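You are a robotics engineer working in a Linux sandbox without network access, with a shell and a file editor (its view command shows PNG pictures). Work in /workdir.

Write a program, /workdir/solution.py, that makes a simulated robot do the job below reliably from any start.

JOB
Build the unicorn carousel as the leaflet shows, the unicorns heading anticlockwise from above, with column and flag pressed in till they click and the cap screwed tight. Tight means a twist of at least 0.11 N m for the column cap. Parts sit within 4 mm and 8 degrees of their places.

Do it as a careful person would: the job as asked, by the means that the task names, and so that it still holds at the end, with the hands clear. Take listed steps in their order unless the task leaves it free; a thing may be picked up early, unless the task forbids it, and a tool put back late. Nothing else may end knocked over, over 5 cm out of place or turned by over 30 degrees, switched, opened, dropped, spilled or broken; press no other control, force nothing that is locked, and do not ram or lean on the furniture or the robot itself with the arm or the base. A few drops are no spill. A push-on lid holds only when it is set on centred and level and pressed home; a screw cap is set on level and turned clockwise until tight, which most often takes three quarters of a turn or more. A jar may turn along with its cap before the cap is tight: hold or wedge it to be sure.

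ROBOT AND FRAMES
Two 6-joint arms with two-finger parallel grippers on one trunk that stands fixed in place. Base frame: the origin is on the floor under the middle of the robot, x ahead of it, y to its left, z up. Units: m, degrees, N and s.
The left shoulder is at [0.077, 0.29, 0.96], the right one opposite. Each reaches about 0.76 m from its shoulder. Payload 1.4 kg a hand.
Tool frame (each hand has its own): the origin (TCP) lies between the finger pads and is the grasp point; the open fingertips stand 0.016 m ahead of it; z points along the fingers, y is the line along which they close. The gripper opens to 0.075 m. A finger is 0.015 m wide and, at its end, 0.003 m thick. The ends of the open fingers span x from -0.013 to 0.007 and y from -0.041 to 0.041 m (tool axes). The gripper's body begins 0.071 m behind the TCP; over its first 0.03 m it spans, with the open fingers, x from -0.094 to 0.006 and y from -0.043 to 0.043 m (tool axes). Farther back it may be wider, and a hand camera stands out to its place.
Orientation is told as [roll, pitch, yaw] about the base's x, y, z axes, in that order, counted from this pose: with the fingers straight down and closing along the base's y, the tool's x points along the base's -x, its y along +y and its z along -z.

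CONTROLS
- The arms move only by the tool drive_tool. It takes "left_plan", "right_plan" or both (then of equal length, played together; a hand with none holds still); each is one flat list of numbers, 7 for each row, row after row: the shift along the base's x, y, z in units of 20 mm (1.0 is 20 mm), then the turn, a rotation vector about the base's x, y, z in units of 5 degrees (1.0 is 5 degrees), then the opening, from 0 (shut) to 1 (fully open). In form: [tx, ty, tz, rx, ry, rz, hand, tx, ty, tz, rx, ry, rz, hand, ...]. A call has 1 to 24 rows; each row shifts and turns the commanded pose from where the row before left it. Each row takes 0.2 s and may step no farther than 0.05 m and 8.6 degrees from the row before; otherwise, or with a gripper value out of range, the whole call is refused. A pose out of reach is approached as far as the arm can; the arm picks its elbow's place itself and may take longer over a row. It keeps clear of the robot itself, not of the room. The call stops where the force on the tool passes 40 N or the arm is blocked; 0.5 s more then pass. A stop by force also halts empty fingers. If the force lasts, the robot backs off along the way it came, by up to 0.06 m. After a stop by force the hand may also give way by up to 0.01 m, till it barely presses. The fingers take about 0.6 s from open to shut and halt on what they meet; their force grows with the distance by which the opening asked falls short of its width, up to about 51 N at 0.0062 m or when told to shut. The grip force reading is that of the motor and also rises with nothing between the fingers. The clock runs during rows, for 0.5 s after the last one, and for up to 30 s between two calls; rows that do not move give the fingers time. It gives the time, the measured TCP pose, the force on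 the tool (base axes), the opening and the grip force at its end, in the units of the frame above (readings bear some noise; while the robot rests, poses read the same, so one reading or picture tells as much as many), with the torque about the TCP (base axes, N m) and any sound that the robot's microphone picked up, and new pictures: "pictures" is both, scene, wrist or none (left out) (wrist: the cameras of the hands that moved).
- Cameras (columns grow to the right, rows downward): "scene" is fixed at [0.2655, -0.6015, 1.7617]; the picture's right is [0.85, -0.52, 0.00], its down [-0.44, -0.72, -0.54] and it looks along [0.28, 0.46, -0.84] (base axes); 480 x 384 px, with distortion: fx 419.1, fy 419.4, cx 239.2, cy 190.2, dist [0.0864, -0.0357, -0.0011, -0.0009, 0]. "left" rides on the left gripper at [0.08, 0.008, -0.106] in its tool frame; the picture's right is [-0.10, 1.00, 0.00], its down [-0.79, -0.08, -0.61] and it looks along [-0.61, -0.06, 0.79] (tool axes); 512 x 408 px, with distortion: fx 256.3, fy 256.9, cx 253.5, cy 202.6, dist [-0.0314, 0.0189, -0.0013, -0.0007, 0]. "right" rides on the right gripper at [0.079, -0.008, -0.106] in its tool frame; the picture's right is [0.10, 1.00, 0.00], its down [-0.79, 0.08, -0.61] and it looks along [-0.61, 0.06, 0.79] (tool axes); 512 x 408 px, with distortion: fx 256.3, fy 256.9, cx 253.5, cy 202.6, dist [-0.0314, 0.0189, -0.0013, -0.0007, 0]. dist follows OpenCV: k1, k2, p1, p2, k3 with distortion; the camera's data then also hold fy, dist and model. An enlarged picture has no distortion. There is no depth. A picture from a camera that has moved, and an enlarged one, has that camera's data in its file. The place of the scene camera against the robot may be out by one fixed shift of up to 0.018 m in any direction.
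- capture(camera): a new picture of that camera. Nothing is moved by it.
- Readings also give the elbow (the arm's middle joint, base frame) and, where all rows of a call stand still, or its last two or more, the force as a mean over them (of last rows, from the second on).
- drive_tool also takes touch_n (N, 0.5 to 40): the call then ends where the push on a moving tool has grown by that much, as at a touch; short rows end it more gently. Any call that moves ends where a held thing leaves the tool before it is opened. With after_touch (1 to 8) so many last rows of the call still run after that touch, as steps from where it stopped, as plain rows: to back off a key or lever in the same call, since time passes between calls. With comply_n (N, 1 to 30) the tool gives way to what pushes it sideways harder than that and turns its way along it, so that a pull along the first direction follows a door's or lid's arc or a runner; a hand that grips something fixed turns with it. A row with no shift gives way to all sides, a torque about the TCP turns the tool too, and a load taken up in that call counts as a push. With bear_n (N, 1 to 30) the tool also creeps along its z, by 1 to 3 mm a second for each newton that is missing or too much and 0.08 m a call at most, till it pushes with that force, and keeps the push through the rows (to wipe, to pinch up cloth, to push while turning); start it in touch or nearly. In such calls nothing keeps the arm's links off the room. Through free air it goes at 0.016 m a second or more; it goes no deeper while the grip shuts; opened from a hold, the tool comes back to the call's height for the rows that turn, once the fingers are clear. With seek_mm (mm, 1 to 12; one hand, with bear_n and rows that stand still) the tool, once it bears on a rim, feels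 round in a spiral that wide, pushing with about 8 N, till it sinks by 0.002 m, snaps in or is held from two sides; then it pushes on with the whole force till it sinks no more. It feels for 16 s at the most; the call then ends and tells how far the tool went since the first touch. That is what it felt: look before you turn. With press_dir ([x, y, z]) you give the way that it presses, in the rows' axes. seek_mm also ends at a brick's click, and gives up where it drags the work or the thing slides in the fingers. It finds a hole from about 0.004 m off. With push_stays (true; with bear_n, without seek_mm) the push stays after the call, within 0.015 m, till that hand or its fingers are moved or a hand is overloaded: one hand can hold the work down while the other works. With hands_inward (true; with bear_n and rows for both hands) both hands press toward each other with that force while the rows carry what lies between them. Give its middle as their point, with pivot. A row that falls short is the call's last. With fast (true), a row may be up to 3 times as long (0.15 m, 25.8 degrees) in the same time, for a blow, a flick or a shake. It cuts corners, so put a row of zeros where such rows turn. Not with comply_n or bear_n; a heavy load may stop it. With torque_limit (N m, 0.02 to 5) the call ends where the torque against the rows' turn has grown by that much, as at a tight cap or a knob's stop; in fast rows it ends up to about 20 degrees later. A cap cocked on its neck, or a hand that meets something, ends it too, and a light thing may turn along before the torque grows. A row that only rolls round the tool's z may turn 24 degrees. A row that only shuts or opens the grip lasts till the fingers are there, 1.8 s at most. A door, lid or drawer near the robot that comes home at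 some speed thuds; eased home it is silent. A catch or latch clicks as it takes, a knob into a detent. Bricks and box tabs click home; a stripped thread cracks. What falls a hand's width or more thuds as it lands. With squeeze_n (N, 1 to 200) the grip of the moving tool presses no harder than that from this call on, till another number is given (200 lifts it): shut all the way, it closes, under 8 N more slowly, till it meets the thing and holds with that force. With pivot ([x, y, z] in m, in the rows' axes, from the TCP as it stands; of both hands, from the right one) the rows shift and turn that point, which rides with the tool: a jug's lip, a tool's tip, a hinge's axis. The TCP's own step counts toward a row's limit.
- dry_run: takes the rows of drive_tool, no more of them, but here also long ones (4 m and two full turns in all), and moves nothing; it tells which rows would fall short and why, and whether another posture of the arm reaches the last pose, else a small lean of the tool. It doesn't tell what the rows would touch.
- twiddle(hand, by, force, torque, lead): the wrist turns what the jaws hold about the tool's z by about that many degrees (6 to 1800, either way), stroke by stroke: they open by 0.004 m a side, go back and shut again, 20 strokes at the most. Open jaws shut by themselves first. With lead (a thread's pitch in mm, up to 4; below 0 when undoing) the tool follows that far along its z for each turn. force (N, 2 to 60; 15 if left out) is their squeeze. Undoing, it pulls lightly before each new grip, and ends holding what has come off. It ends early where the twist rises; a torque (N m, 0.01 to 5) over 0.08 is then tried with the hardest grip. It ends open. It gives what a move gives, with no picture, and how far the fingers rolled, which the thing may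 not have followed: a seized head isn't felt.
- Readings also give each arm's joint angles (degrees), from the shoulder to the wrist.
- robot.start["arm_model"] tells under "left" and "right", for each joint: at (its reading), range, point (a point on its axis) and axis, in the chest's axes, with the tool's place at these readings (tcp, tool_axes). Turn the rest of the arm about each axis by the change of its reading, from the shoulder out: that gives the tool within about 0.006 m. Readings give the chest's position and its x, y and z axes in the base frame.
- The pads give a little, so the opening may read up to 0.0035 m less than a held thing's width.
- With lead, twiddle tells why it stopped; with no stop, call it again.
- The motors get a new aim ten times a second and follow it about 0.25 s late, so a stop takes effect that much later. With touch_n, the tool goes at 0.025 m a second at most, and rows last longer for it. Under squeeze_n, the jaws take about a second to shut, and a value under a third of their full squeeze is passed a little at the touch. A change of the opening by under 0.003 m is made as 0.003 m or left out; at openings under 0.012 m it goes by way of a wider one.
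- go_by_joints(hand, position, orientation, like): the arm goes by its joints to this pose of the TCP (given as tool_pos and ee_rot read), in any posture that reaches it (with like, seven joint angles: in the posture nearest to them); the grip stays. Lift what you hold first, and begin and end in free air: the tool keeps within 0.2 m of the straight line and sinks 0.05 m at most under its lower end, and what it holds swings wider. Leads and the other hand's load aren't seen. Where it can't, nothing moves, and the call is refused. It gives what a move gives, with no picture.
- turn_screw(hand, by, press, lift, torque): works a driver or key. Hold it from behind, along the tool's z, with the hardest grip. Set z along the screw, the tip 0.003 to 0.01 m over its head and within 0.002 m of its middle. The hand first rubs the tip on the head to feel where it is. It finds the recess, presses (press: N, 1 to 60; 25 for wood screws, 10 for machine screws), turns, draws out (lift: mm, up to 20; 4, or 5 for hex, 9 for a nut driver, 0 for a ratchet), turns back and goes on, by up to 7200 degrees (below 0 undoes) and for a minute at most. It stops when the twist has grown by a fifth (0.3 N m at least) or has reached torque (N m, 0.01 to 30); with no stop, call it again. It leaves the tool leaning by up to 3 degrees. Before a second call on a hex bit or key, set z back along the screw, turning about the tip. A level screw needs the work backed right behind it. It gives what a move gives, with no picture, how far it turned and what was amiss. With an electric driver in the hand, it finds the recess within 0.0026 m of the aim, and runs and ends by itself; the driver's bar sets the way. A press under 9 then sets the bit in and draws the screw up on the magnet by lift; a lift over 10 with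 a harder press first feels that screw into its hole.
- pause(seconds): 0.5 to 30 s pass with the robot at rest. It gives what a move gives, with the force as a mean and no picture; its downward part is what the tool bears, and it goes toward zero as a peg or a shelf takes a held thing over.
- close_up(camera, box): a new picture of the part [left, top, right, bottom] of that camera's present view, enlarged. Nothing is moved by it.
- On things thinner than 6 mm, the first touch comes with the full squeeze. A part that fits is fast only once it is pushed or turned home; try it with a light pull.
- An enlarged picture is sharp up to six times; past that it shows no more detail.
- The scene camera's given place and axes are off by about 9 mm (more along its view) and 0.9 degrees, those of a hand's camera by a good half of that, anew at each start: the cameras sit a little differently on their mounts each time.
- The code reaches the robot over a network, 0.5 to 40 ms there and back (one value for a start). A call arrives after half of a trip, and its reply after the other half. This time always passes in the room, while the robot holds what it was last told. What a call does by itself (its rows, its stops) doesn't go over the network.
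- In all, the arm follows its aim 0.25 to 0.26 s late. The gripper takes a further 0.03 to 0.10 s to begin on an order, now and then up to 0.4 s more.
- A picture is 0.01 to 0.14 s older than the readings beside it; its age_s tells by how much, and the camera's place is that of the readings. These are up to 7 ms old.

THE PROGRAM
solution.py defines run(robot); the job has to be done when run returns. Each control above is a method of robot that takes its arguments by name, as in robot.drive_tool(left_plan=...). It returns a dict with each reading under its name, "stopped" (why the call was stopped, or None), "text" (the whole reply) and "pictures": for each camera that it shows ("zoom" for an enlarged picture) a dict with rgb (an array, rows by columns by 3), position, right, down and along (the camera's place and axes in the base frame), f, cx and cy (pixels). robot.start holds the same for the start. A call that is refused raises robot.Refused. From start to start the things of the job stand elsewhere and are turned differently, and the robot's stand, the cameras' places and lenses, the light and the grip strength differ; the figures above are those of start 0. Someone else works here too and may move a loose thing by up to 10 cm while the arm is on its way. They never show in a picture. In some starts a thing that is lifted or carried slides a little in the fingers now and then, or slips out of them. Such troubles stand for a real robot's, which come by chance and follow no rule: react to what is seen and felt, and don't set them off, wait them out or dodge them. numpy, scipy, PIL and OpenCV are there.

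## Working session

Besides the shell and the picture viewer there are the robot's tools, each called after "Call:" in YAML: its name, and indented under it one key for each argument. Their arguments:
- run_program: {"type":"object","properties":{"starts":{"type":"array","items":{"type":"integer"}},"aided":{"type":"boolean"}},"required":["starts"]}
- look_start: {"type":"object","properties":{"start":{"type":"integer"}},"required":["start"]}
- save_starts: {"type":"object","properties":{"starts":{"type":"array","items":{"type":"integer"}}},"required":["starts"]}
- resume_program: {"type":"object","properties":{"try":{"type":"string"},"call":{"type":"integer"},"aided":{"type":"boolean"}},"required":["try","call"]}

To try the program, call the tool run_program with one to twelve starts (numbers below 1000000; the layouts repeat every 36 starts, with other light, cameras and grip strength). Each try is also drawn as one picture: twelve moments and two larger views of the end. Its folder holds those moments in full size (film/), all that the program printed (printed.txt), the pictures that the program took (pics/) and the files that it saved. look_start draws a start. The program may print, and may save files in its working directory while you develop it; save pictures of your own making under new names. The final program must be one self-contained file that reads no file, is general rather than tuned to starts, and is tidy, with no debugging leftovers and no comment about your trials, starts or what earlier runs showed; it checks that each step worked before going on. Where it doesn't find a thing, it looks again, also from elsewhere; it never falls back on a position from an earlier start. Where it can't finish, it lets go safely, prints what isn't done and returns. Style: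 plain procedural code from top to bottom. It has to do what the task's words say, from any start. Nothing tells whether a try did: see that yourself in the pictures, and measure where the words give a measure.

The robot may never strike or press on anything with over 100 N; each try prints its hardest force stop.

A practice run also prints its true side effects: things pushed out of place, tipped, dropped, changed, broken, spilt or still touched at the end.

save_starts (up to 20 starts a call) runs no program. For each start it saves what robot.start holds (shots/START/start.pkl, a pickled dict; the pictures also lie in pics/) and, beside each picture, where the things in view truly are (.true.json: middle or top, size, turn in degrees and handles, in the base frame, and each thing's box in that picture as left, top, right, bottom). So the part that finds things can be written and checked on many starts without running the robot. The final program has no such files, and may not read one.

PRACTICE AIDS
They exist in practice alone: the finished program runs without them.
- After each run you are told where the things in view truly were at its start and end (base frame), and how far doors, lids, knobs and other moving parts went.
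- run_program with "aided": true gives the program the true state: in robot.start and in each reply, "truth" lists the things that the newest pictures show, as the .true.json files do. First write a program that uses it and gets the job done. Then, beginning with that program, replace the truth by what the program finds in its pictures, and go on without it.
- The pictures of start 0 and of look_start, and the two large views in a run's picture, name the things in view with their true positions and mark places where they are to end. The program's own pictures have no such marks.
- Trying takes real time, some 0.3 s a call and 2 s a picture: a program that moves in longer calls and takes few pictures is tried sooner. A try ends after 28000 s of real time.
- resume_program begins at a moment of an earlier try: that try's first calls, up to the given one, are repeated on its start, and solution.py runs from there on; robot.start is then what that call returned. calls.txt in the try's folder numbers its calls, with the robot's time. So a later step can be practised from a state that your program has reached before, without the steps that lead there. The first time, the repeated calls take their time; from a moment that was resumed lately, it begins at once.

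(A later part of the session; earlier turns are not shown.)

```bash
cd /workdir; ls; wc -l src/*.py dev/*.py | tail -50; ls runs | tail -8; ls runs/030_start5
```

```text
build.py
dev
lg
mont.py
pics
py
runs
shots
solution.py
src
start0
   101 src/10_poses.py
   115 src/20_arm.py
   142 src/30_motion.py
   108 src/40_shapes.py
   143 src/45_parts.py
   164 src/50_room.py
   286 src/60_vision.py
   154 src/65_views.py
   311 src/70_search.py
   180 src/75_plans.py
   302 src/80_handling.py
    60 src/85_turning.py
    38 src/90_steps.py
     0 src/99_run.py
    29 dev/cal1.py
    14 dev/cal2.py
    40 dev/cal3.py
    31 dev/cal4.py
    50 dev/debug.py
   123 dev/fit.py
    10 dev/fits.py
    91 dev/kin.py
  2182 dev/lib.py
    25 dev/meas.py
    19 dev/o1.py
    31 dev/o2.py
    12 dev/o3.py
    14 dev/o4.py
    30 dev/old_join.py
    44 dev/pfit.py
    17 dev/plot.py
    14 dev/rect.py
    12 dev/show.py
    11 dev/sv.py
    31 dev/t_cal.py
    39 dev/t_parts.py
     6 dev/t_survey.py
    32 dev/t_x.py
    18 dev/t_y.py
  5029 total
023_start5
024_start5
025_start5
026_start5
027_start5
028_start5
029_start5
030_start5
calls.txt
film
film.png
fit
lags.pkl
log.txt
pics
printed.txt
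solution.py
w_poles.pkl
w_straws.pkl
```

```bash
cd /workdir; cat src/00*.py src/10_poses.py src/20_arm.py src/30_motion.py 2>/dev/null
```

```text
"""Build the unicorn carousel with two soft arms and their hand cameras.

The arms are first calibrated on the carousel's base. Every part is found by its colour and then
located by fitting its outline. Grasps and paths are sampled and checked against a model of the
table. While one hand brings a part to its place the other one watches, so that each fit is
aimed from two views. Poses are 4 x 4 matrices in the base frame; the tables of shapes are in mm.
"""
import itertools

import cv2
import numpy as np
from numpy.linalg import inv, norm
from scipy.optimize import least_squares
from scipy.spatial.transform import Rotation

MM = 0.001
DEG = np.pi / 180
TABLE = 0.74
UP = np.array([0.0, 0.0, 1.0])
X, Y, Z = 0, 1, 2
RANDOM = np.random.default_rng(0)
WORLD = {"robot": None, "arms": [], "things": [], "sounds": ""}


class Trouble(Exception):
    """A step did not work out; it may be tried again."""


# ---------------------------------------------------------------------------------------- poses

def shift(x=0.0, y=0.0, z=0.0):
    """Translations; like the other pose functions it takes arrays, too."""
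    offset = np.stack(np.broadcast_arrays(x, y, z), -1)
    pose = np.tile(np.eye(4), offset.shape[:-1] + (1, 1))
    pose[..., :3, 3] = offset
    return pose


def turn(axis, angle):
    pose = shift(np.zeros_like(angle))
    i, j = (axis + 1) % 3, (axis + 2) % 3
    pose[..., i, i] = pose[..., j, j] = np.cos(angle)
    pose[..., j, i] = np.sin(angle)
    pose[..., i, j] = -np.sin(angle)
    return pose


def twist(vector):
    """The pose for a translation and a rotation vector."""
    pose = shift(*vector[:3])
    pose[:3, :3] = Rotation.from_rotvec(vector[3:]).as_matrix()
    return pose


def difference(pose, origin):
    """Translation and rotation vector from origin to pose, in the base frame's axes."""
    spin = pose[..., :3, :3] @ np.swapaxes(origin[..., :3, :3], -1, -2)
    return np.concatenate([pose[..., :3, 3] - origin[..., :3, 3],
                           Rotation.from_matrix(spin).as_rotvec()], -1)


def nudged(pose, step):
    """The pose moved by a step as difference() tells it."""
    moved = twist(step) @ pose
    moved[:3, 3] = pose[:3, 3] + step[:3]
    return moved


def carry(pose, points):
    return np.asarray(points) @ np.swapaxes(pose[..., :3, :3], -1, -2) + (
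        pose[..., :3, 3] if np.ndim(points) == 1 else pose[..., None, :3, 3])


def unit(vectors):
    return vectors / (norm(vectors, axis=-1, keepdims=True) + 1e-12)


def standing(point, axis=UP, front=(1.0, 0.01, 0.02)):
    """The pose at point with its z along axis and its x as near to front as can be."""
    axis = unit(np.asarray(axis, float))
    side = unit(np.cross(axis, front))
    pose = shift(*point)
    pose[:3, :3] = np.c_[np.cross(side, axis), side, axis]
    return pose


def bearing(vector):
    return np.arctan2(vector[..., 1], vector[..., 0])


def wrapped(angle, period=2 * np.pi):
    return (angle + period / 2) % period - period / 2


def lean(pose, axis=UP):
    return np.arccos(np.clip(pose[..., :3, 2] @ axis, -1, 1))


def hand_pose(heading, tilt):
    """Fingers down, then tipped forward along the heading; the camera is on the near side."""
    return turn(Z, heading) @ turn(Y, np.pi - tilt)
# ------------------------------------------------------------------------------------ arm model

JOINT_AXES = (Z, Y, Y, Y, X, Z)
JOINT_STEPS = [shift(*step) for step in [
    (0, 0, 0), (0.02, 0, 0), (0, 0, 0.264), (-0.06, 0, 0.245), (0, 0, 0.074), (0, 0, 0)]]
TOOL_STEP = np.array([0.044, 0.0, 0.1663])
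LOWEST = np.array([-143, -80, 26, -83, -83, -113]) * DEG
HIGHEST = np.array([143, 112, 165, 83, 83, 113]) * DEG
LINK_MASSES = [(1, 1.4, (0, 0, 0.13)), (2, 1.0, (-0.05, 0, 0.12)), (3, 0.45, (0, 0, 0.05)),
               (4, 0.35, (0, 0, 0.02)), (5, 0.65, (0, 0, 0.07))]
STIFFNESS = np.array([80, 80, 80, 20, 10, 10])                      # N m per radian
FRICTION = np.array([0.35, 1.1, 0.7, 0.75, 0.5, 0.55]) * DEG        # lag behind the command
SCATTER = np.array([0.1, 0.18, 0.16, 0.15, 0.16, 0.15]) * DEG       # of where a joint stops
SAG = np.array([0, 0.05, 0, 0.35, 0.9, 0]) * DEG                    # per N m, unseen by the motors
PLAY = np.array([0.16, 0.05, 0.03, 0.04, 0.08, 0.07]) * DEG
JAW = 0.075


def link_frames(root, joints):
    """The frames of the six links and of the tool."""
    frames = [root]
    for i, axis in enumerate(JOINT_AXES):
        frames.append(frames[-1] @ JOINT_STEPS[i] @ turn(axis, joints[..., i]))
    return np.stack(frames[1:] + [frames[-1] @ shift(*TOOL_STEP)], -3)


def tool_pose(root, joints):
    return link_frames(root, joints)[..., 6, :, :]


def solve_joints(root, tool):
    """Joint angles for tool poses; NaN where they are out of reach."""
    wrist = inv(root) @ tool @ shift(*-TOOL_STEP)
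    swing = bearing(wrist[..., :3, 3])
    flat = turn(Z, -swing) @ wrist
    pitch = wrapped(np.arctan2(flat[..., 0, 2], flat[..., 2, 2]) - np.pi / 2) + np.pi / 2
    out = flat[..., 0, 3] - 0.02 - 0.074 * np.sin(pitch)
    high = flat[..., 2, 3] - 0.074 * np.cos(pitch)
    upper, fore = 0.264, np.hypot(0.06, 0.245)
    cosine = (out ** 2 + high ** 2 - upper ** 2 - fore ** 2) / (2 * upper * fore)
    bend = np.arccos(np.where(abs(cosine) <= 1, cosine, np.nan))
    shoulder = np.arctan2(out, high) - np.arctan2(fore * np.sin(bend), upper + fore * cosine)
    elbow = bend + np.arctan2(0.06, 0.245)
    return np.stack([swing, shoulder, elbow, pitch - shoulder - elbow,
                     np.arcsin(np.clip(-flat[..., 1, 2], -1, 1)),
                     np.arctan2(flat[..., 1, 0], flat[..., 1, 1])], -1)


def leeway(joints):
    """How far the joints are from the ends of their ranges; negative if out of reach."""
    return np.nan_to_num(np.minimum(joints - LOWEST, HIGHEST - joints), nan=-1).min(-1)


def jacobian(frames, point):
    """How a point that rides on the tool shifts and turns with each joint."""
    axes = np.stack([frames[..., i, :3, axis] for i, axis in enumerate(JOINT_AXES)], -2)
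    shifts = np.cross(axes, point[..., None, :] - frames[..., :6, :3, 3])
    return np.swapaxes(np.concatenate([shifts, axes], -1), -1, -2)


def weight_torques(joints):
    frames = link_frames(np.eye(4), joints)
    return sum(-9.81 * mass * jacobian(frames, carry(frames[..., link, :, :], centre))[..., 2, :]
               * (np.arange(6) <= link) for link, mass, centre in LINK_MASSES)


def bent(arm, joints):
    """By how much the links stand off from what the motors read."""
    return arm["offset"] + arm["sag"] * weight_torques(joints)


def posture(arm):
    return arm["read"] + bent(arm, arm["read"]) - arm["play"] * arm["slack"]


def tool_now(arm):
    return tool_pose(arm["root"], posture(arm))


def other(arm):
    return next(one for one in WORLD["arms"] if one is not arm)


def read_tool(reply, side):
    pose = shift(*reply[side + "_tool_pos"])
    pose[:3, :3] = Rotation.from_euler("xyz", reply[side + "_ee_rot"], degrees=True).as_matrix()
    return pose @ turn(Y, np.pi)


def read_joints(arm, reply):
    """The motors' angles, refined by the tool pose, which is told with more digits."""
    told, flip = np.array(reply[arm["side"] + "_joint angles"]), -arm["sign"]
    joints = np.array([flip * told[0], told[1], told[3], told[4],
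                       flip * (told[5] - 90), flip * told[6]]) * DEG
    frames = link_frames(arm["stand"], joints)
    scale = np.repeat([0.1 * MM, 0.1 * DEG, 0.1 * DEG, 0.1 * DEG], 3)
    matrix = np.r_[jacobian(frames, frames[6, :3, 3]), np.eye(6)] / scale[:, None]
    error = np.r_[difference(read_tool(reply, arm["side"]), frames[6]), np.zeros(6)] / scale
    return joints + np.linalg.lstsq(matrix, error, rcond=None)[0]


def new_arm(side, sign, start):
    picture = start["pictures"][side]
    camera = standing(picture["position"], picture["along"], picture["right"])
    mount = inv(read_tool(start, side)) @ camera
    stand = shift(0.06, 0.3 * sign, 0.96)
    arm = {"side": side, "sign": sign, "stand": stand, "root": stand, "mount": mount,
           "given mount": mount, "offset": np.zeros(6), "sag": SAG, "play": PLAY,
           "slack": np.zeros(6), "lag": np.array([-FRICTION, FRICTION]), "opening": JAW,
           "width": JAW, "held": None, "grip": np.eye(4), "grey": np.full(3, 125, np.float32),
           "lens": {key: picture[key] for key in ("f", "cx", "cy")},
           "size": np.array(picture["rgb"].shape[1::-1])}
    arm["read"] = read_joints(arm, start)
    arm["command"] = arm["read"].copy()
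    return arm
# --------------------------------------------------------------------------------------- motion

def take_readings(reply):
    for arm in WORLD["arms"]:
        joints = read_joints(arm, reply)
        arm["slack"] = np.clip(arm["slack"] + (joints - arm["read"]) / arm["play"], -1, 1)
        arm["read"] = joints
        arm["width"] = reply[arm["side"] + "_grip_width"]
        arm["wrench"] = np.r_[reply[arm["side"] + "_force"], reply[arm["side"] + "_moment"]]
        if arm["held"]:
            arm["held"]["pose"] = tool_now(arm) @ arm["grip"]
    WORLD["reply"] = reply  #D


def drive(arm, commands, **options):
    """Send joint commands, a row or more for each, and give the wrist time to come to rest."""
    joints = [arm["command"]]
    for command in list(commands) + [commands[-1]] * 2:
        step = difference(*tool_pose(arm["stand"], np.array([command, joints[-1]])))
        count = int(max(norm(step[:3]) / 0.04, norm(step[3:]) / (7 * DEG),
                        abs(command - joints[-1]).max() / (9 * DEG))) + 1
        joints.extend(np.linspace(joints[-1], command, count + 1)[1:])
    poses = tool_pose(arm["stand"], np.array(joints))
    steps = difference(poses[1:], poses[:-1]) / np.repeat([0.02, 5 * DEG], 3)
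    rows = np.c_[steps, np.full(len(steps), arm["opening"] / JAW)]
    for first in range(0, len(rows), 24):
        plan = rows[first:first + 24]
        reply = WORLD["robot"].drive_tool(**{arm["side"] + "_plan": plan.ravel().tolist()},
                                          **options)
        arm["command"] = joints[first + len(plan)]
        take_readings(reply)
        trace(arm, plan, reply)  #D
        if reply["stopped"]:
            arm["command"] = arm["read"].copy()
            raise Trouble(f"the {arm['side']} arm was stopped: {reply['stopped']}")


def lag_for(arm, way):
    """How far the command has to lead joints that move this way (+1 or -1), or rest (0)."""
    return arm["lag"].mean(0) + way * (arm["lag"][1] - arm["lag"][0]) / 2


def give_for(arm, joints, point, force):
    """How far the command has to lead the joints to put a force on a point of the tool."""
    frames = link_frames(arm["root"], joints)
    torques = np.asarray(force) @ jacobian(frames, carry(frames[6], point))[:3]
    return torques * (1 / STIFFNESS + arm["sag"])


def load_for(arm, joints):
    weight = WEIGHTS.get(arm["held"]["kind"], 0) if arm["held"] else 0
    return give_for(arm, joints, np.zeros(3), weight * UP) if weight else 0


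def command_for(arm, joints, way):
    return joints - bent(arm, joints) + arm["play"] * way + lag_for(arm, way) + load_for(arm, joints)


def learn_lag(arm, way):
    """Update the lags of the joints that have just come to rest after moving this way."""
    lag = arm["command"] - arm["read"] - load_for(arm, posture(arm))
    error = np.clip(lag - lag_for(arm, way), -DEG, DEG) * abs(way)
    _DBG.setdefault("lags", []).append((arm["side"], arm["read"], way, lag, bool(arm["held"])))  #D
    arm["lag"] += error * np.array([0.35 - 0.15 * way, 0.35 + 0.15 * way])


def follow(arm, path, pace=0.035, learn=True):
    """Move through the postures of a path, gently at both ends; pace is the longest row."""
    path = np.vstack([posture(arm), path])
    hops = difference(*[tool_pose(arm["root"], ends) for ends in (path[1:], path[:-1])])
    lengths = np.maximum(norm(hops[:, :3], axis=1), 0.3 * abs(np.diff(path, axis=0)).max(1))
    marks = np.r_[0, np.cumsum(lengths + 1e-9)]
    count = int(marks[-1] / pace) + 3
    speed = np.minimum(np.minimum(np.arange(count) + 0.8, np.arange(count)[::-1] + 0.4), 2)
    where = np.cumsum(speed) / speed.sum() * marks[-1]
    rows = np.stack([np.interp(where, marks, column) for column in path.T], 1)
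    anchor, way, commands = path[0], np.zeros(6), []
    for row in rows:
        moving = abs(row - anchor) > 0.25 * DEG
        way = np.where(moving, np.sign(row - anchor), way)
        anchor = np.where(moving, row, anchor)
        commands.append(command_for(arm, row, way))
    drive(arm, commands)
    if learn:
        learn_lag(arm, way * (way * (path[-1] - rows[len(rows) // 2]) > 0.7 * DEG))


def line(arm, start, end):
    """The postures along a straight line between two tool poses."""
    step = difference(end, start)
    count = int(max(norm(step[:3]) / 0.01, norm(step[3:]) / (4 * DEG))) + 2
    poses = np.array([nudged(start, step * part) for part in np.linspace(0, 1, count)])
    joints = solve_joints(arm["root"], poses)
    if leeway(joints).min() < -3.5 * DEG:
        raise Trouble("a straight move is out of reach")
    return joints


def glide(arm, goal, pace=0.012, learn=True):
    follow(arm, line(arm, tool_now(arm), goal)[1:], pace, learn)


def settle(arm, goal, point, tolerance, tries=8):
    """Bring a point that rides on the tool precisely to where the goal pose puts it.

    Sticking joints cannot make small steps and stop with some scatter. So as few joints as
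    will do are moved, each from a little way off, until the readings are within the tolerance
    (three shifts and three turns in the base frame's axes).
    """
    for _ in range(tries):
        joints = posture(arm)
        frames = link_frames(arm["root"], joints)
        here = frames[6] @ shift(*point)
        error = difference(goal @ shift(*point), here) / tolerance
        if abs(error).max() < 1:
            return
        effect = jacobian(frames, here[:3, 3])
        scaled = effect / np.asarray(tolerance)[:, None]
        options = []
        for chosen in np.array(list(itertools.product((0, 1), repeat=6))[1:]):
            part = scaled * chosen
            change = np.linalg.solve(part.T @ part + np.eye(6) / (4 * DEG) ** 2, part.T @ error)
            cost = norm(error - part @ change) ** 2 + norm(part * SCATTER) ** 2
            options.append((cost, change, chosen))
        _, change, chosen = min(options, key=lambda option: option[0])
        short = abs(change) < 0.6 * DEG
        rising = short & (abs(effect[2]) > 0.1)
        way = np.where(rising, -np.sign(effect[2]), np.sign(change)) * chosen
        end = command_for(arm, joints + change, way)
        start = np.where(short, command_for(arm, joints + change - way * 0.7 * DEG, -way),
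                         command_for(arm, joints, way))
        start = np.where(chosen, start, end)
        drive(arm, [start] * (1 + short[chosen > 0].any())
              + [start + (end - start) * part for part in (0.45, 0.75, 0.92, 1)])
        if _DBG.get("settle"): say("    e", md(error * tolerance), "want", dg(change), "miss", dg(posture(arm) - joints - change), "lag", dg(arm["command"] - arm["read"]))  #D
        arm["slack"] = np.where(chosen, way, arm["slack"])
        learn_lag(arm, way)


def set_jaws(arm, opening, **options):
    arm["opening"] = float(np.clip(opening, 0, JAW))
    drive(arm, [arm["command"]], **options)
```

```bash
cd /workdir; cat src/40_shapes.py src/45_parts.py src/50_room.py
```

```text
# --------------------------------------------------------------------------------------- shapes

def lathe(profile, at=(0, 0), hides=True):
    """A turned surface. Rows are r, z and, with a 0, that no edge shows there; up the outside."""
    rows = np.array([(*row, 1)[:3] for row in profile], float)
    points, centres = rows[:, :2] * MM, np.tile(np.array(at) * MM, (len(rows), 1))
    normals = unit(np.diff(points, axis=0)[:, ::-1] * [1, -1])
    outward = unit(np.r_[normals[:1], normals[1:] + normals[:-1], normals[-1:]])
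    return {"faces": list(np.c_[centres[1:], points[:-1], points[1:]]) if hides else [],
            "rims": list(np.c_[centres, points, outward][(rows[:, 2] > 0) & (rows[:, 0] > 0)])}


def prism(corners, half, pose=np.eye(4), parts=("lines", "blocks")):
    """A plate with its corners (x, z) anticlockwise; it has edges and, if convex, hides things."""
    flat = np.array(corners, float)
    front, back = [carry(pose, np.insert(flat, 1, y, axis=1) * MM) for y in (-half, half)]
    ahead = np.roll(front, -1, axis=0)
    across = unit(back[0] - front[0])
    normals = np.r_[unit(np.cross(across, ahead - front)), [-across, across]]
    levels = np.sum(normals * np.r_[front, front[:1], back[:1]], axis=1)
    lines = np.r_[np.c_[front, ahead], np.c_[back, np.roll(back, -1, axis=0)], np.c_[front, back]]
    made = {"lines": list(lines), "blocks": [np.c_[normals, levels]]}
    return {part: made[part] for part in parts}


def rod(radius, low, high, at=(0, 0)):
    """A cylinder to keep clear of: middle, half sizes of its core, and radius."""
    return {"solids": [np.array([*at, (low + high) / 2, 0, 0, (high - low) / 2, radius]) * MM]}


def box(low, high):
    """A box to keep clear of."""
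    low, high = np.array(low), np.array(high)
    return {"solids": [np.r_[(low + high) / 2, (high - low) / 2, 0] * MM]}


def plank(low, high):
    """A box that also has an outline."""
    corners = [(low[0], low[2]), (high[0], low[2]), (high[0], high[2]), (low[0], high[2])]
    middle = shift(y=(low[1] + high[1]) / 2 * MM)
    return {**prism(corners, (high[1] - low[1]) / 2, middle), **box(low, high)}


def circle(radius, height, count=12):
    angles = np.arange(count) * 2 * np.pi / count
    return np.c_[radius * np.cos(angles), radius * np.sin(angles), np.full(count, height)]


def square(half, height):
    points = circle(1, 0, 32)
    return points * half / abs(points).max(1, keepdims=True) + [0, 0, height]


def lattice(*axes):
    return np.array(list(itertools.product(*axes)), float)


def balls(start, end, radius):
    """A row of spheres that stands for something that is moved."""
    count = int(np.ceil(norm(np.subtract(end, start)) / (1.4 * radius))) + 1
    return {"balls": list(np.c_[np.linspace(start, end, count), np.full(count, radius)] * MM)}


def hoop(span, height, radius):
    centres = circle(span, height, int(5 * span / radius) + 1)
    return {"balls": list(np.insert(centres, 3, radius, axis=1) * MM)}


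def painted(colour, *points):
    """Points that show this colour from wherever they are seen."""
    return {"paint": [(colour, np.vstack(points) * MM)]}


def corners_of(solid):
    """Points that span a box or a cylinder."""
    if solid[6]:
        return solid[:3] + np.r_[circle(solid[6], -solid[5], 16), circle(solid[6], solid[5], 16)]
    return solid[:3] + solid[3:6] * lattice(*[(-1, 1)] * 3)


def joined(*pieces, **more):
    shape = {key: [row for piece in pieces for row in piece.get(key, [])]
             for key in ("faces", "rims", "lines", "blocks", "solids", "balls", "paint")}
    shape["balls"] = np.reshape(shape["balls"], (-1, 4))
    if shape["solids"]:
        corners = np.vstack([corners_of(solid) for solid in shape["solids"]])
        middle = (corners.min(0) + corners.max(0)) / 2
        shape.update(corners=corners, middle=middle, radius=norm(corners - middle, axis=1).max(),
                     height=corners[:, 2].max())
    return {**shape, **more}


def new_thing(kind, pose):
    thing = {"kind": kind, "shape": SHAPES[kind], "pose": pose, "placed": False, "sure": False}
    WORLD["things"].append(thing)
    return thing


def middle_of(thing):
    return carry(thing["pose"], thing["shape"]["middle"])


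def things_of(*kinds):
    return [thing for thing in WORLD["things"] if thing["kind"] in kinds]


def all_but(*things):
    return [thing for thing in WORLD["things"] if not any(thing is one for one in things)]
HOLES = [(56, 0), (0, 56), (-56, 0), (0, -56)]
RACK_HOLES = [(-61, y) for y in (-75, -25, 25, 75)]
UNICORN_PEGS = [(-95, y) for y in (-50, 0, 50, 100)]
BOARD = 8.5
COAT = np.r_[lattice((-16, -5, 6, 17), (-3, 3), (18, 29)), [(-23, 0, 4), (22, 0, 4), (27, 0, 42)]]
HAIR = [(-26, 0, 25), (-28, 0, 18), (9, 0, 44), (12, 0, 50)]
SLAB = plank((-140, -135, 0), (140, 135, BOARD))


def straw_shape(length, colour):
    return joined(
        lathe([(3.3, 1), (4.4, 0), (5.9, 0), (5.9, length), (4.4, length), (3.3, length - 1),
               (3.3, 1, 0)]),
        rod(6, 0, length), balls((0, 0, 6), (0, 0, length - 6), 6.5),
        painted(colour, *[circle(4, z, 4) for z in np.linspace(2, length - 2, 4)]), rests=(0, 90))


def unicorn_shape(*paints):
    blocks = [[(-21, 13.5), (21, 13.5), (21, 32), (-21, 32)],
              [(-27, 0), (-22.3, 0), (-11, 16.5), (-22.9, 20)],
              [(20.1, 0), (25.4, 0), (20.3, 21), (10.7, 16)],
              [(10.3, 31), (22.4, 31), (22.3, 44), (20.5, 50.5), (12.6, 51.3)],
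              [(18.5, 41.4), (30.1, 37.4), (32.6, 40.9), (20.7, 50.6)]]
    return joined(
        prism([(-27, 0), (-22.3, 0), (-13, 13.5), (12.2, 13.5), (20.1, 0), (25.4, 0), (20.3, 21),
               (22.4, 31), (22.3, 40.1), (30.1, 37.4), (32.6, 40.9), (20.7, 50.6), (12.6, 51.3),
               (10.3, 32), (-21, 32), (-21, 21), (-22.9, 20)], 5.85, parts=["lines"]),
        *[prism(corners, 5.85, parts=["blocks"]) for corners in blocks],
        prism([(6.4, 31.8), (9.5, 32), (16.1, 51.1), (13.5, 54.3), (7.1, 45.3)], 2.5),
        prism([(-30.8, 14.2), (-26.9, 12.6), (-21.1, 23.1), (-21.1, 31.3), (-28, 28.5)], 2.8),
        lathe([(4, 32, 0), (3.2, 32)], hides=False),
        box((-31, -6, 0), (25, 6, 32)), box((6, -6, 32), (33, 6, 60)),
        balls((-25, 0, 23), (16, 0, 23), 8), balls((-22, 0, 6), (-22, 0, 6), 7),
        balls((21, 0, 6), (21, 0, 6), 7), balls((15, 0, 40), (25, 0, 48), 9),
        *paints, rests=(0, 90, -90))


SHAPES = {
    "base": joined(
        lathe([(0, 0), (62, 0), (62, 17.6), (58, 21.7), (3.9, 21.7), (3.9, 44.6), (2.7, 46),
               (0, 46)]),
        rod(62, 0, 22), rod(4, 22, 46), painted("purple", circle(58, 4), circle(55, 20)),
        rests=[0], level=True),
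    "disc": joined(
        lathe([(4.2, 1.4), (5.6, 0), (24.7, 0), (24.7, 10), (5.6, 10), (4.2, 8.6), (4.2, 1.4, 0)]),
        rod(25, 0, 10), hoop(20, 5, 5.5), painted("white", circle(22, 10), circle(13, 10, 6)),
        surround=circle(40, 0), rests=[0]),
    "deck": joined(
        lathe([(4.3, 0, 0), (75, 0), (75, 15), (25.5, 15), (25.5, 31), (23.45, 31), (22.25, 29.8),
               (22.25, 15, 0), (4.3, 15), (4.3, 0, 0)]),
        *[lathe([(4, 15, 0), (3.1, 15)], hole, hides=False) for hole in HOLES],
        rod(75, 0, 15), rod(25.5, 15, 31), hoop(67.5, 7.5, 8), hoop(40, 7.5, 8),
        painted("teal", circle(72, 3), circle(72, 13)), rests=[0]),
    "column": joined(
        lathe([(0, 0), (21, 0, 0), (22.1, 3.9), (22.1, 108.8), (17.7, 121, 0), (13.5, 128, 0),
               (16.7, 129.6), (12.9, 130, 0), (12.9, 159), (0, 159)]),
        rod(22.2, 0, 115), rod(18, 115, 131), rod(13.5, 131, 159),
        balls((0, 0, 22), (0, 0, 105), 23), hoop(17, 5, 5), balls((0, 0, 130), (0, 0, 146), 15),
        painted("pink", *[circle(19, z, 8) for z in (7, 40, 73, 106)]),
        rests=(0, 90), yaws=(0, 180)),
    "pole": joined(
        lathe([(0, 0), (2, 0), (3, 1, 0), (3, 123), (2, 124), (0, 124)]), rod(3, 0, 124),
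        balls((0, 0, 3), (0, 0, 121), 3.5), painted("gold", lattice([0], [0], range(22, 124, 9))),
        rests=[90]),
    "short straw": straw_shape(19.4, "orange"),
    "long straw": straw_shape(40, "blue"),
    "purple unicorn": unicorn_shape(painted("purple", COAT)),
    "white unicorn": unicorn_shape(painted("pink", HAIR), painted("white", COAT)),
    "canopy": joined(
        lathe([(80, 0), (80, 17.7), (23.5, 44), (16.3, 45.8), (16.3, 56), (13.8, 56), (13.8, 44, 0)]),
        rod(80, 0, 22), rod(68, 22, 28), rod(55, 28, 34), rod(42, 34, 40), rod(29, 40, 45),
        rod(16.3, 45, 56), hoop(72, 9, 9), hoop(45, 24, 9),
        painted("pink", circle(76, 15, 15), circle(50, 30, 9)), rests=(0, 180)),
    "cap": joined(
        lathe([(13.5, 0), (16.1, 0), (16.1, 12.1, 0), (15.3, 12.9), (5.95, 12.9), (5.95, 22.8),
               (3.9, 22.8), (2.57, 21.5), (2.57, 10, 0)]),
        rod(16.1, 0, 13), rod(6, 13, 23), hoop(10, 6.5, 6.5), balls((0, 0, 17), (0, 0, 17), 7),
        painted("red", circle(14, 2, 8), circle(14, 11, 8), circle(4, 21, 4)),
        rests=(0, 90, 150), yaws=(0, 180)),
    "crown": joined(
        lathe([(17, 1.2), (18.2, 0, 0), (19.55, 0), (19.55, 15, 0), (17, 15), (17, 1.2, 0)]),
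        *[prism([(-6.7, 15), (6.7, 15), (0, 24.7)], 1, turn(Z, 45 * DEG * k) @ shift(y=18.3 * MM))
          for k in range(8)],
        rod(19.6, 0, 25), hoop(13, 7, 7), hoop(13, 18, 7),
        painted("gold", circle(18, 3), circle(18, 13)),
        rests=(0, 90, 180), yaws=(0, 11, 22, 34, 180)),
    "flag": joined(
        lathe([(0, 0), (1.4, 0), (2.5, 1, 0), (2.5, 16, 0), (3.9, 16), (6, 18), (6, 28.2),
               (3.9, 30.1), (2.5, 30.1, 0), (2.5, 58), (0, 58)]),
        prism([(2, 38.1), (33.9, 47.2), (2, 56.1)], 0.7),
        rod(2.5, 0, 58), rod(6, 16, 30), box((2, -1, 38), (18, 1, 56)), box((18, -1, 43), (34, 1, 52)),
        balls((0, 0, 3), (0, 0, 55), 3), balls((0, 0, 23), (0, 0, 23), 7),
        balls((8, 0, 47), (29, 0, 47), 4),
        painted("blue", circle(4, 19, 4), circle(4, 27, 4),
                [(6, 0, 42), (6, 0, 52), (12, 0, 47), (19, 0, 47), (26, 0, 47)]),
        painted("wood", lattice([0], [0], (3, 8, 13, 34, 45, 55))), rests=(95, -95)),
    "board": joined(
        SLAB, painted("wood", square(128, BOARD)), surround=square(152, 0),
        rests=[0], yaws=(0, 90), level=True),
    "pole board": joined(
        SLAB, plank((-74, -90, BOARD), (-48, 90, 26.7)),
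        *[rod(3, BOARD, 17, (-111, y)) for _, y in RACK_HOLES], level=True),
    "unicorn board": joined(
        SLAB, plank((-68, -113, BOARD), (-42, -87, 20)),
        *[rod(3, BOARD, 30, peg) for peg in UNICORN_PEGS],
        painted("purple", [(x + along, y, 34) for x, y in UNICORN_PEGS for along in (-15, 0, 15)]),
        level=True),
    "leaflet": joined(
        plank((-210, -1, 0), (210, 1, 305)),
        painted("white", lattice(range(-200, 201, 50), [0], (8, 100, 190, 298))),
        surround=lattice(range(-200, 201, 50), [-15], [-10]), rests=[-30], level=True),
    "stand": joined(box((-200, -490, 0), (160, 490, 893)), rod(45, 893, 975, (60, 300)),
                    rod(45, 893, 975, (60, -300))),
    "walls": joined(box((-800, -900, -700), (700, -710, 900)), box((-800, 850, -700), (700, 950, 900)),
                    box((240, -900, 420), (700, 900, 900))),
    "unknown": joined(box((160, -900, 700), (1200, 900, 880)), box((680, -330, 700), (1200, 330, 1020))),
}

# How each part is held: its width, the stretch of its axis that the pads may take, the squeeze
# in N and, unless it is round, the directions from which the hand may come.
HOLDS = {"disc": (49.4, 0, 10, 20), "deck": (51, 16, 31, 40), "column": (44.2, 45, 105, 20),
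         "pole": (6, 35, 122, 15), "short straw": (11.8, 0, 19.4, 10), "long straw": (11.8, 0, 40, 10),
         "purple unicorn": (11.7, 14, 32, 10, (0, 180)), "white unicorn": (11.7, 14, 32, 10, (0, 180)),
         "canopy": (32.6, 46, 56, 35), "cap": (32.2, 0, 12, 15), "crown": (39.1, 0, 15, 12),
         "flag": (12, 18, 28, 30)}
WEIGHTS = {"deck": 2.0, "column": 0.7}

# How each part goes on its carrier: the heights in the carrier's frame at which it is seated, at
# which it meets the carrier and above which it is clear of it; the height of the place on the
# part that meets it; and how exactly that has to be aimed.
POLE_DEPTH = 12
FITS = {"disc": (21.7, 46, 46, 0, 0.6), "deck": (31.1, 46, 46, 0, 0.6),
        "column": (18, 33, 34, 0, 0.7), "pole": (15 - POLE_DEPTH, 15, 15, 0, 0.65),
        "short straw": (POLE_DEPTH, 124, 124, 0, 0.6), "long straw": (POLE_DEPTH, 124, 124, 0, 0.6),
        "purple unicorn": (POLE_DEPTH + 5.9, 110.5, 124, 13.5, 0.65),
        "white unicorn": (POLE_DEPTH + 26.5, 110.5, 124, 13.5, 0.65),
        "canopy": (86, 115, 159, 44, 0.6), "cap": (148, 159, 159, 0, 0.6),
        "crown": (131.6, 171, 171, 0, 0.6), "flag": (10, 22.8, 22.8, 0, 0.6)}

ANCHORS = ("base", "deck", "column", "pole", "canopy", "cap")
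# By how many mm and degrees parts may stand off their seats.
LOOSENESS = {"deck": (0.25, (0.6, 0.6, 3)), "pole": (0.25, (1.2, 1.2, 0.1)),
             "purple unicorn": (0.4, (2, 2, 5)), "white unicorn": (0.4, (2, 2, 5))}
# ------------------------------------------------------------------------------------ clearance

FAR = 0.04
FINGER = joined(*[balls((front, half, z), (back, half, z), radius) for z, front, back, half, radius
                  in [(13.5, 4.5, -4.5, 1.5, 2.5), (8, 4, -10, 2, 3), (1, 3, -17, 2.5, 4),
                      (-8, 2, -26, 3.5, 5), (-19, 1, -37, 5.5, 6.5), (-31, -1, -49, 8, 9),
                      (-45, -3, -64, 10, 11), (-60, -4, -84, 12, 13)]],
                balls((3, 9, -26), (3, 22, -63), 5.5))["balls"]
PALM = joined(balls((-4, -28, -76), (-4, 28, -76), 11),
              *[balls((-2, y, -76), (-86, y, -76), 9) for y in (-36, 36)],
              *[balls((-14, y, -86), (-76, y, -84), 17) for y in (-28, 0, 28)],
              balls((-44, 0, -110), (-44, 0, -180), 31), balls((-5, 0, -113), (60, 0, -115), 10),
              balls((87, 0, -115), (87, 0, -115), 24))["balls"]
IN_VIEW = 2 * len(FINGER) + 33
LINK_BALLS = [(3, joined(balls((0, 0, 0), (0, 0, 0), 42), balls((-70, 0, 74), (-50, 0, 74), 38))),
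              (2, joined(balls((-60, 0, 60), (-60, 0, 220), 38))),
              (1, joined(balls((0, 0, 110), (0, 0, 264), 48)))]
ARM_SOLIDS = [(6, joined(box((-96, -62, -98), (8, 62, -30)), box((-50, -48, -30), (8, 48, 17)),
                         rod(31, -200, -95, (-44, 0)), box((-20, -8, -122), (70, 8, -106)),
                         rod(24, -135, -95, (87, 0)))),
              (3, joined(box((-100, -35, -38), (38, 35, 108)))),
              (2, joined(box((-95, -36, -40), (30, 36, 80)), rod(36, 60, 245, (-60, 0)))),
              (1, joined(rod(45, -40, 300)))]


def hand_balls(opening):
    """Spheres (x, y, z, radius) that fill the hand; the camera's come last."""
    sides = np.repeat([1, -1, 0], [len(FINGER), len(FINGER), len(PALM)])[:, None] * [0, 0.5, 0, 0]
    return np.r_[FINGER, FINGER * [1, -1, 1, 1], PALM] + np.multiply.outer(opening, sides)


def arm_balls(arm, joints, opening):
    frames = link_frames(arm["root"], joints)
    groups = [(6, hand_balls(opening))] + [(link, shape["balls"]) for link, shape in LINK_BALLS]
    return np.concatenate([moved_balls(frames[..., link, :, :], rows) for link, rows in groups], -2)


def moved_balls(pose, rows):
    centres = carry(pose, rows[..., :3])
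    return np.concatenate([centres, np.broadcast_to(rows[..., 3:], centres.shape[:-1] + (1,))], -1)


def arm_things(arm, joints=None):
    """The arm as obstacles for the other one."""
    frames = link_frames(arm["root"], posture(arm) if joints is None else joints)
    return [{"shape": shape, "pose": frames[link], "berth": 0.02} for link, shape in ARM_SOLIDS]


def gaps(spheres, obstacles, floor=TABLE):
    """The least distance, up to FAR, from each set of spheres to the table and the obstacles."""
    flat = spheres.reshape(-1, 4)
    order = np.argsort(flat[:, 2] - flat[:, 3])
    centres, radii = flat[order, :3], flat[order, 3]
    lows = centres[:, 2] - radii
    least = np.minimum(lows - floor, FAR)
    for thing in obstacles:
        pose, shape, berth = thing["pose"], thing["shape"], thing.get("berth", 0)
        middle, span = middle_of(thing), shape["radius"] + berth + FAR
        count = np.searchsorted(lows, middle[2] + span)
        apart = centres[:count] - middle
        near = np.flatnonzero(np.einsum("ij,ij->i", apart, apart) < (span + radii[:count]) ** 2)
        if not len(near):
            continue
        local = (centres[near] - pose[:3, 3]) @ pose[:3, :3]
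        for solid in shape["solids"]:
            x, y, z = (abs(local - solid[:3]) - solid[3:6]).T
            side = (np.hypot(np.maximum(x, 0), np.maximum(y, 0))
                    + np.minimum(np.maximum(x, y), 0) - solid[6])
            distance = (np.hypot(np.maximum(side, 0), np.maximum(z, 0))
                        + np.minimum(np.maximum(side, z), 0))
            least[near] = np.minimum(least[near], distance - radii[near] - berth)
    result = np.empty(len(flat))
    result[order] = least
    return result.reshape(spheres.shape[:-1]).min(-1)


def own_gap(arm, joints):
    """The distance from the hand's body to the same arm's upper arm."""
    frames = link_frames(arm["root"], joints)
    x, y, z = np.moveaxis(carry(inv(frames[:, 1]) @ frames[:, 6], PALM[:, :3]), -1, 0)
    return (np.sqrt(x * x + y * y + (z - np.clip(z, 0, 0.264)) ** 2) - PALM[:, 3]).min(-1) - 0.05


def room(arm, joints, obstacles=None):
    """The clearance of the arm, and of what it holds, at these postures."""
    if obstacles is None:
        obstacles = all_but(arm["held"]) + arm_things(other(arm))
    spheres = arm_balls(arm, joints, arm["width"])
    if arm["held"]:
        load = moved_balls(tool_pose(arm["root"], joints) @ arm["grip"],
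                           arm["held"]["shape"]["balls"])
        spheres = np.concatenate([spheres, load], -2)
    return np.minimum(gaps(spheres, obstacles), own_gap(arm, joints))


def free_way(arm, start, end):
    """Whether the straight way between two postures is clear; near tight ends less room will do."""
    distance = 0.45 * abs(end - start).max()
    part = np.linspace(0, 1, int(distance / 0.012) + 2)
    rooms = room(arm, start + part[:, None] * (end - start))
    needed = np.minimum(rooms[0] + 0.12 * distance * part, rooms[-1] + 0.12 * distance * (1 - part))
    return bool((rooms > np.minimum(needed - 2 * MM, 0.022)).all())


def escape(arm, joints):
    """Small steps that lead from a posture in a tight spot out into the open."""
    path, gap = [joints], room(arm, joints[None])[0]
    for _ in range(20):
        if gap > 0.026:
            break
        tool = tool_pose(arm["root"], path[-1])
        size = np.clip(gap, 5 * MM, 0.015) * np.repeat([1, 2], 3)
        steps = np.r_[np.c_[RANDOM.normal(0, 1, (60, 3)), np.zeros((60, 3))], RANDOM.normal(0, 1, (60, 6))]
        options = solve_joints(arm["root"], np.array([nudged(tool, step) for step in unit(steps) * size]))
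        options = options[leeway(options) > min(leeway(path[-1]), 0)]
        rooms = np.r_[room(arm, options), gap]
        if rooms.argmax() < len(options):
            path, gap = path + [options[rooms.argmax()]], rooms.max()
    return path


def join_up(arm, start, goal):
    """A clear path between two postures in the open, or None: paths grow from both ends."""
    if free_way(arm, start, goal):
        return [start, goal]
    grown = [[start]], [[goal]]
    for number, spread in enumerate(np.repeat([10, 20, 35, 20, 45, 20, 45], 2) * DEG):
        own, far = grown[number % 2], grown[1 - number % 2]
        tips, aims = [np.array([path[-1] for path in paths]) for paths in (own, far)]
        stops = RANDOM.choice(tips, 120)
        rise = shift(*RANDOM.uniform((-0.08, -0.05, 0), (0.03, 0.05, 0.16), (30, 3)).T)
        stops[:30] = solve_joints(arm["root"], rise @ tool_pose(arm["root"], stops[:30]))
        stops[30:] += (RANDOM.uniform(0, 0.7, (90, 1)) * (RANDOM.choice(aims, 90) - stops[30:])
                       + RANDOM.normal(0, spread, (90, 6)))
        stops = stops[leeway(stops) > 0]
        stops = stops[room(arm, stops) > 0.028]
        for stop in sorted(stops, key=lambda stop: norm(stop - start) + norm(stop - goal))[:24]:
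            path = own[norm(tips - stop, axis=1).argmin()]
            if free_way(arm, path[-1], stop):
                own.append(path + [stop])
                for i in norm(aims - stop, axis=1).argsort()[:2]:
                    if free_way(arm, stop, aims[i]):
                        return (own[-1] + far[i][::-1])[::1 - 2 * (number % 2)]
    return None


def find_way(arm, goal):
    """A clear path to a posture, or None."""
    away, back = escape(arm, posture(arm)), escape(arm, goal)
    between = join_up(arm, away[-1], back[-1])
    if between is None:
        return None
    path = away[:-1] + between + back[::-1][1:]
    for i in range(len(path) - 2, 0, -1):
        if free_way(arm, path[i - 1], path[i + 1]):
            del path[i]
    return path[1:]


def travel(arm, goal):
    path = find_way(arm, goal)
    if path is None:
        raise Trouble(f"no clear way for the {arm['side']} arm")
    follow(arm, path)
```

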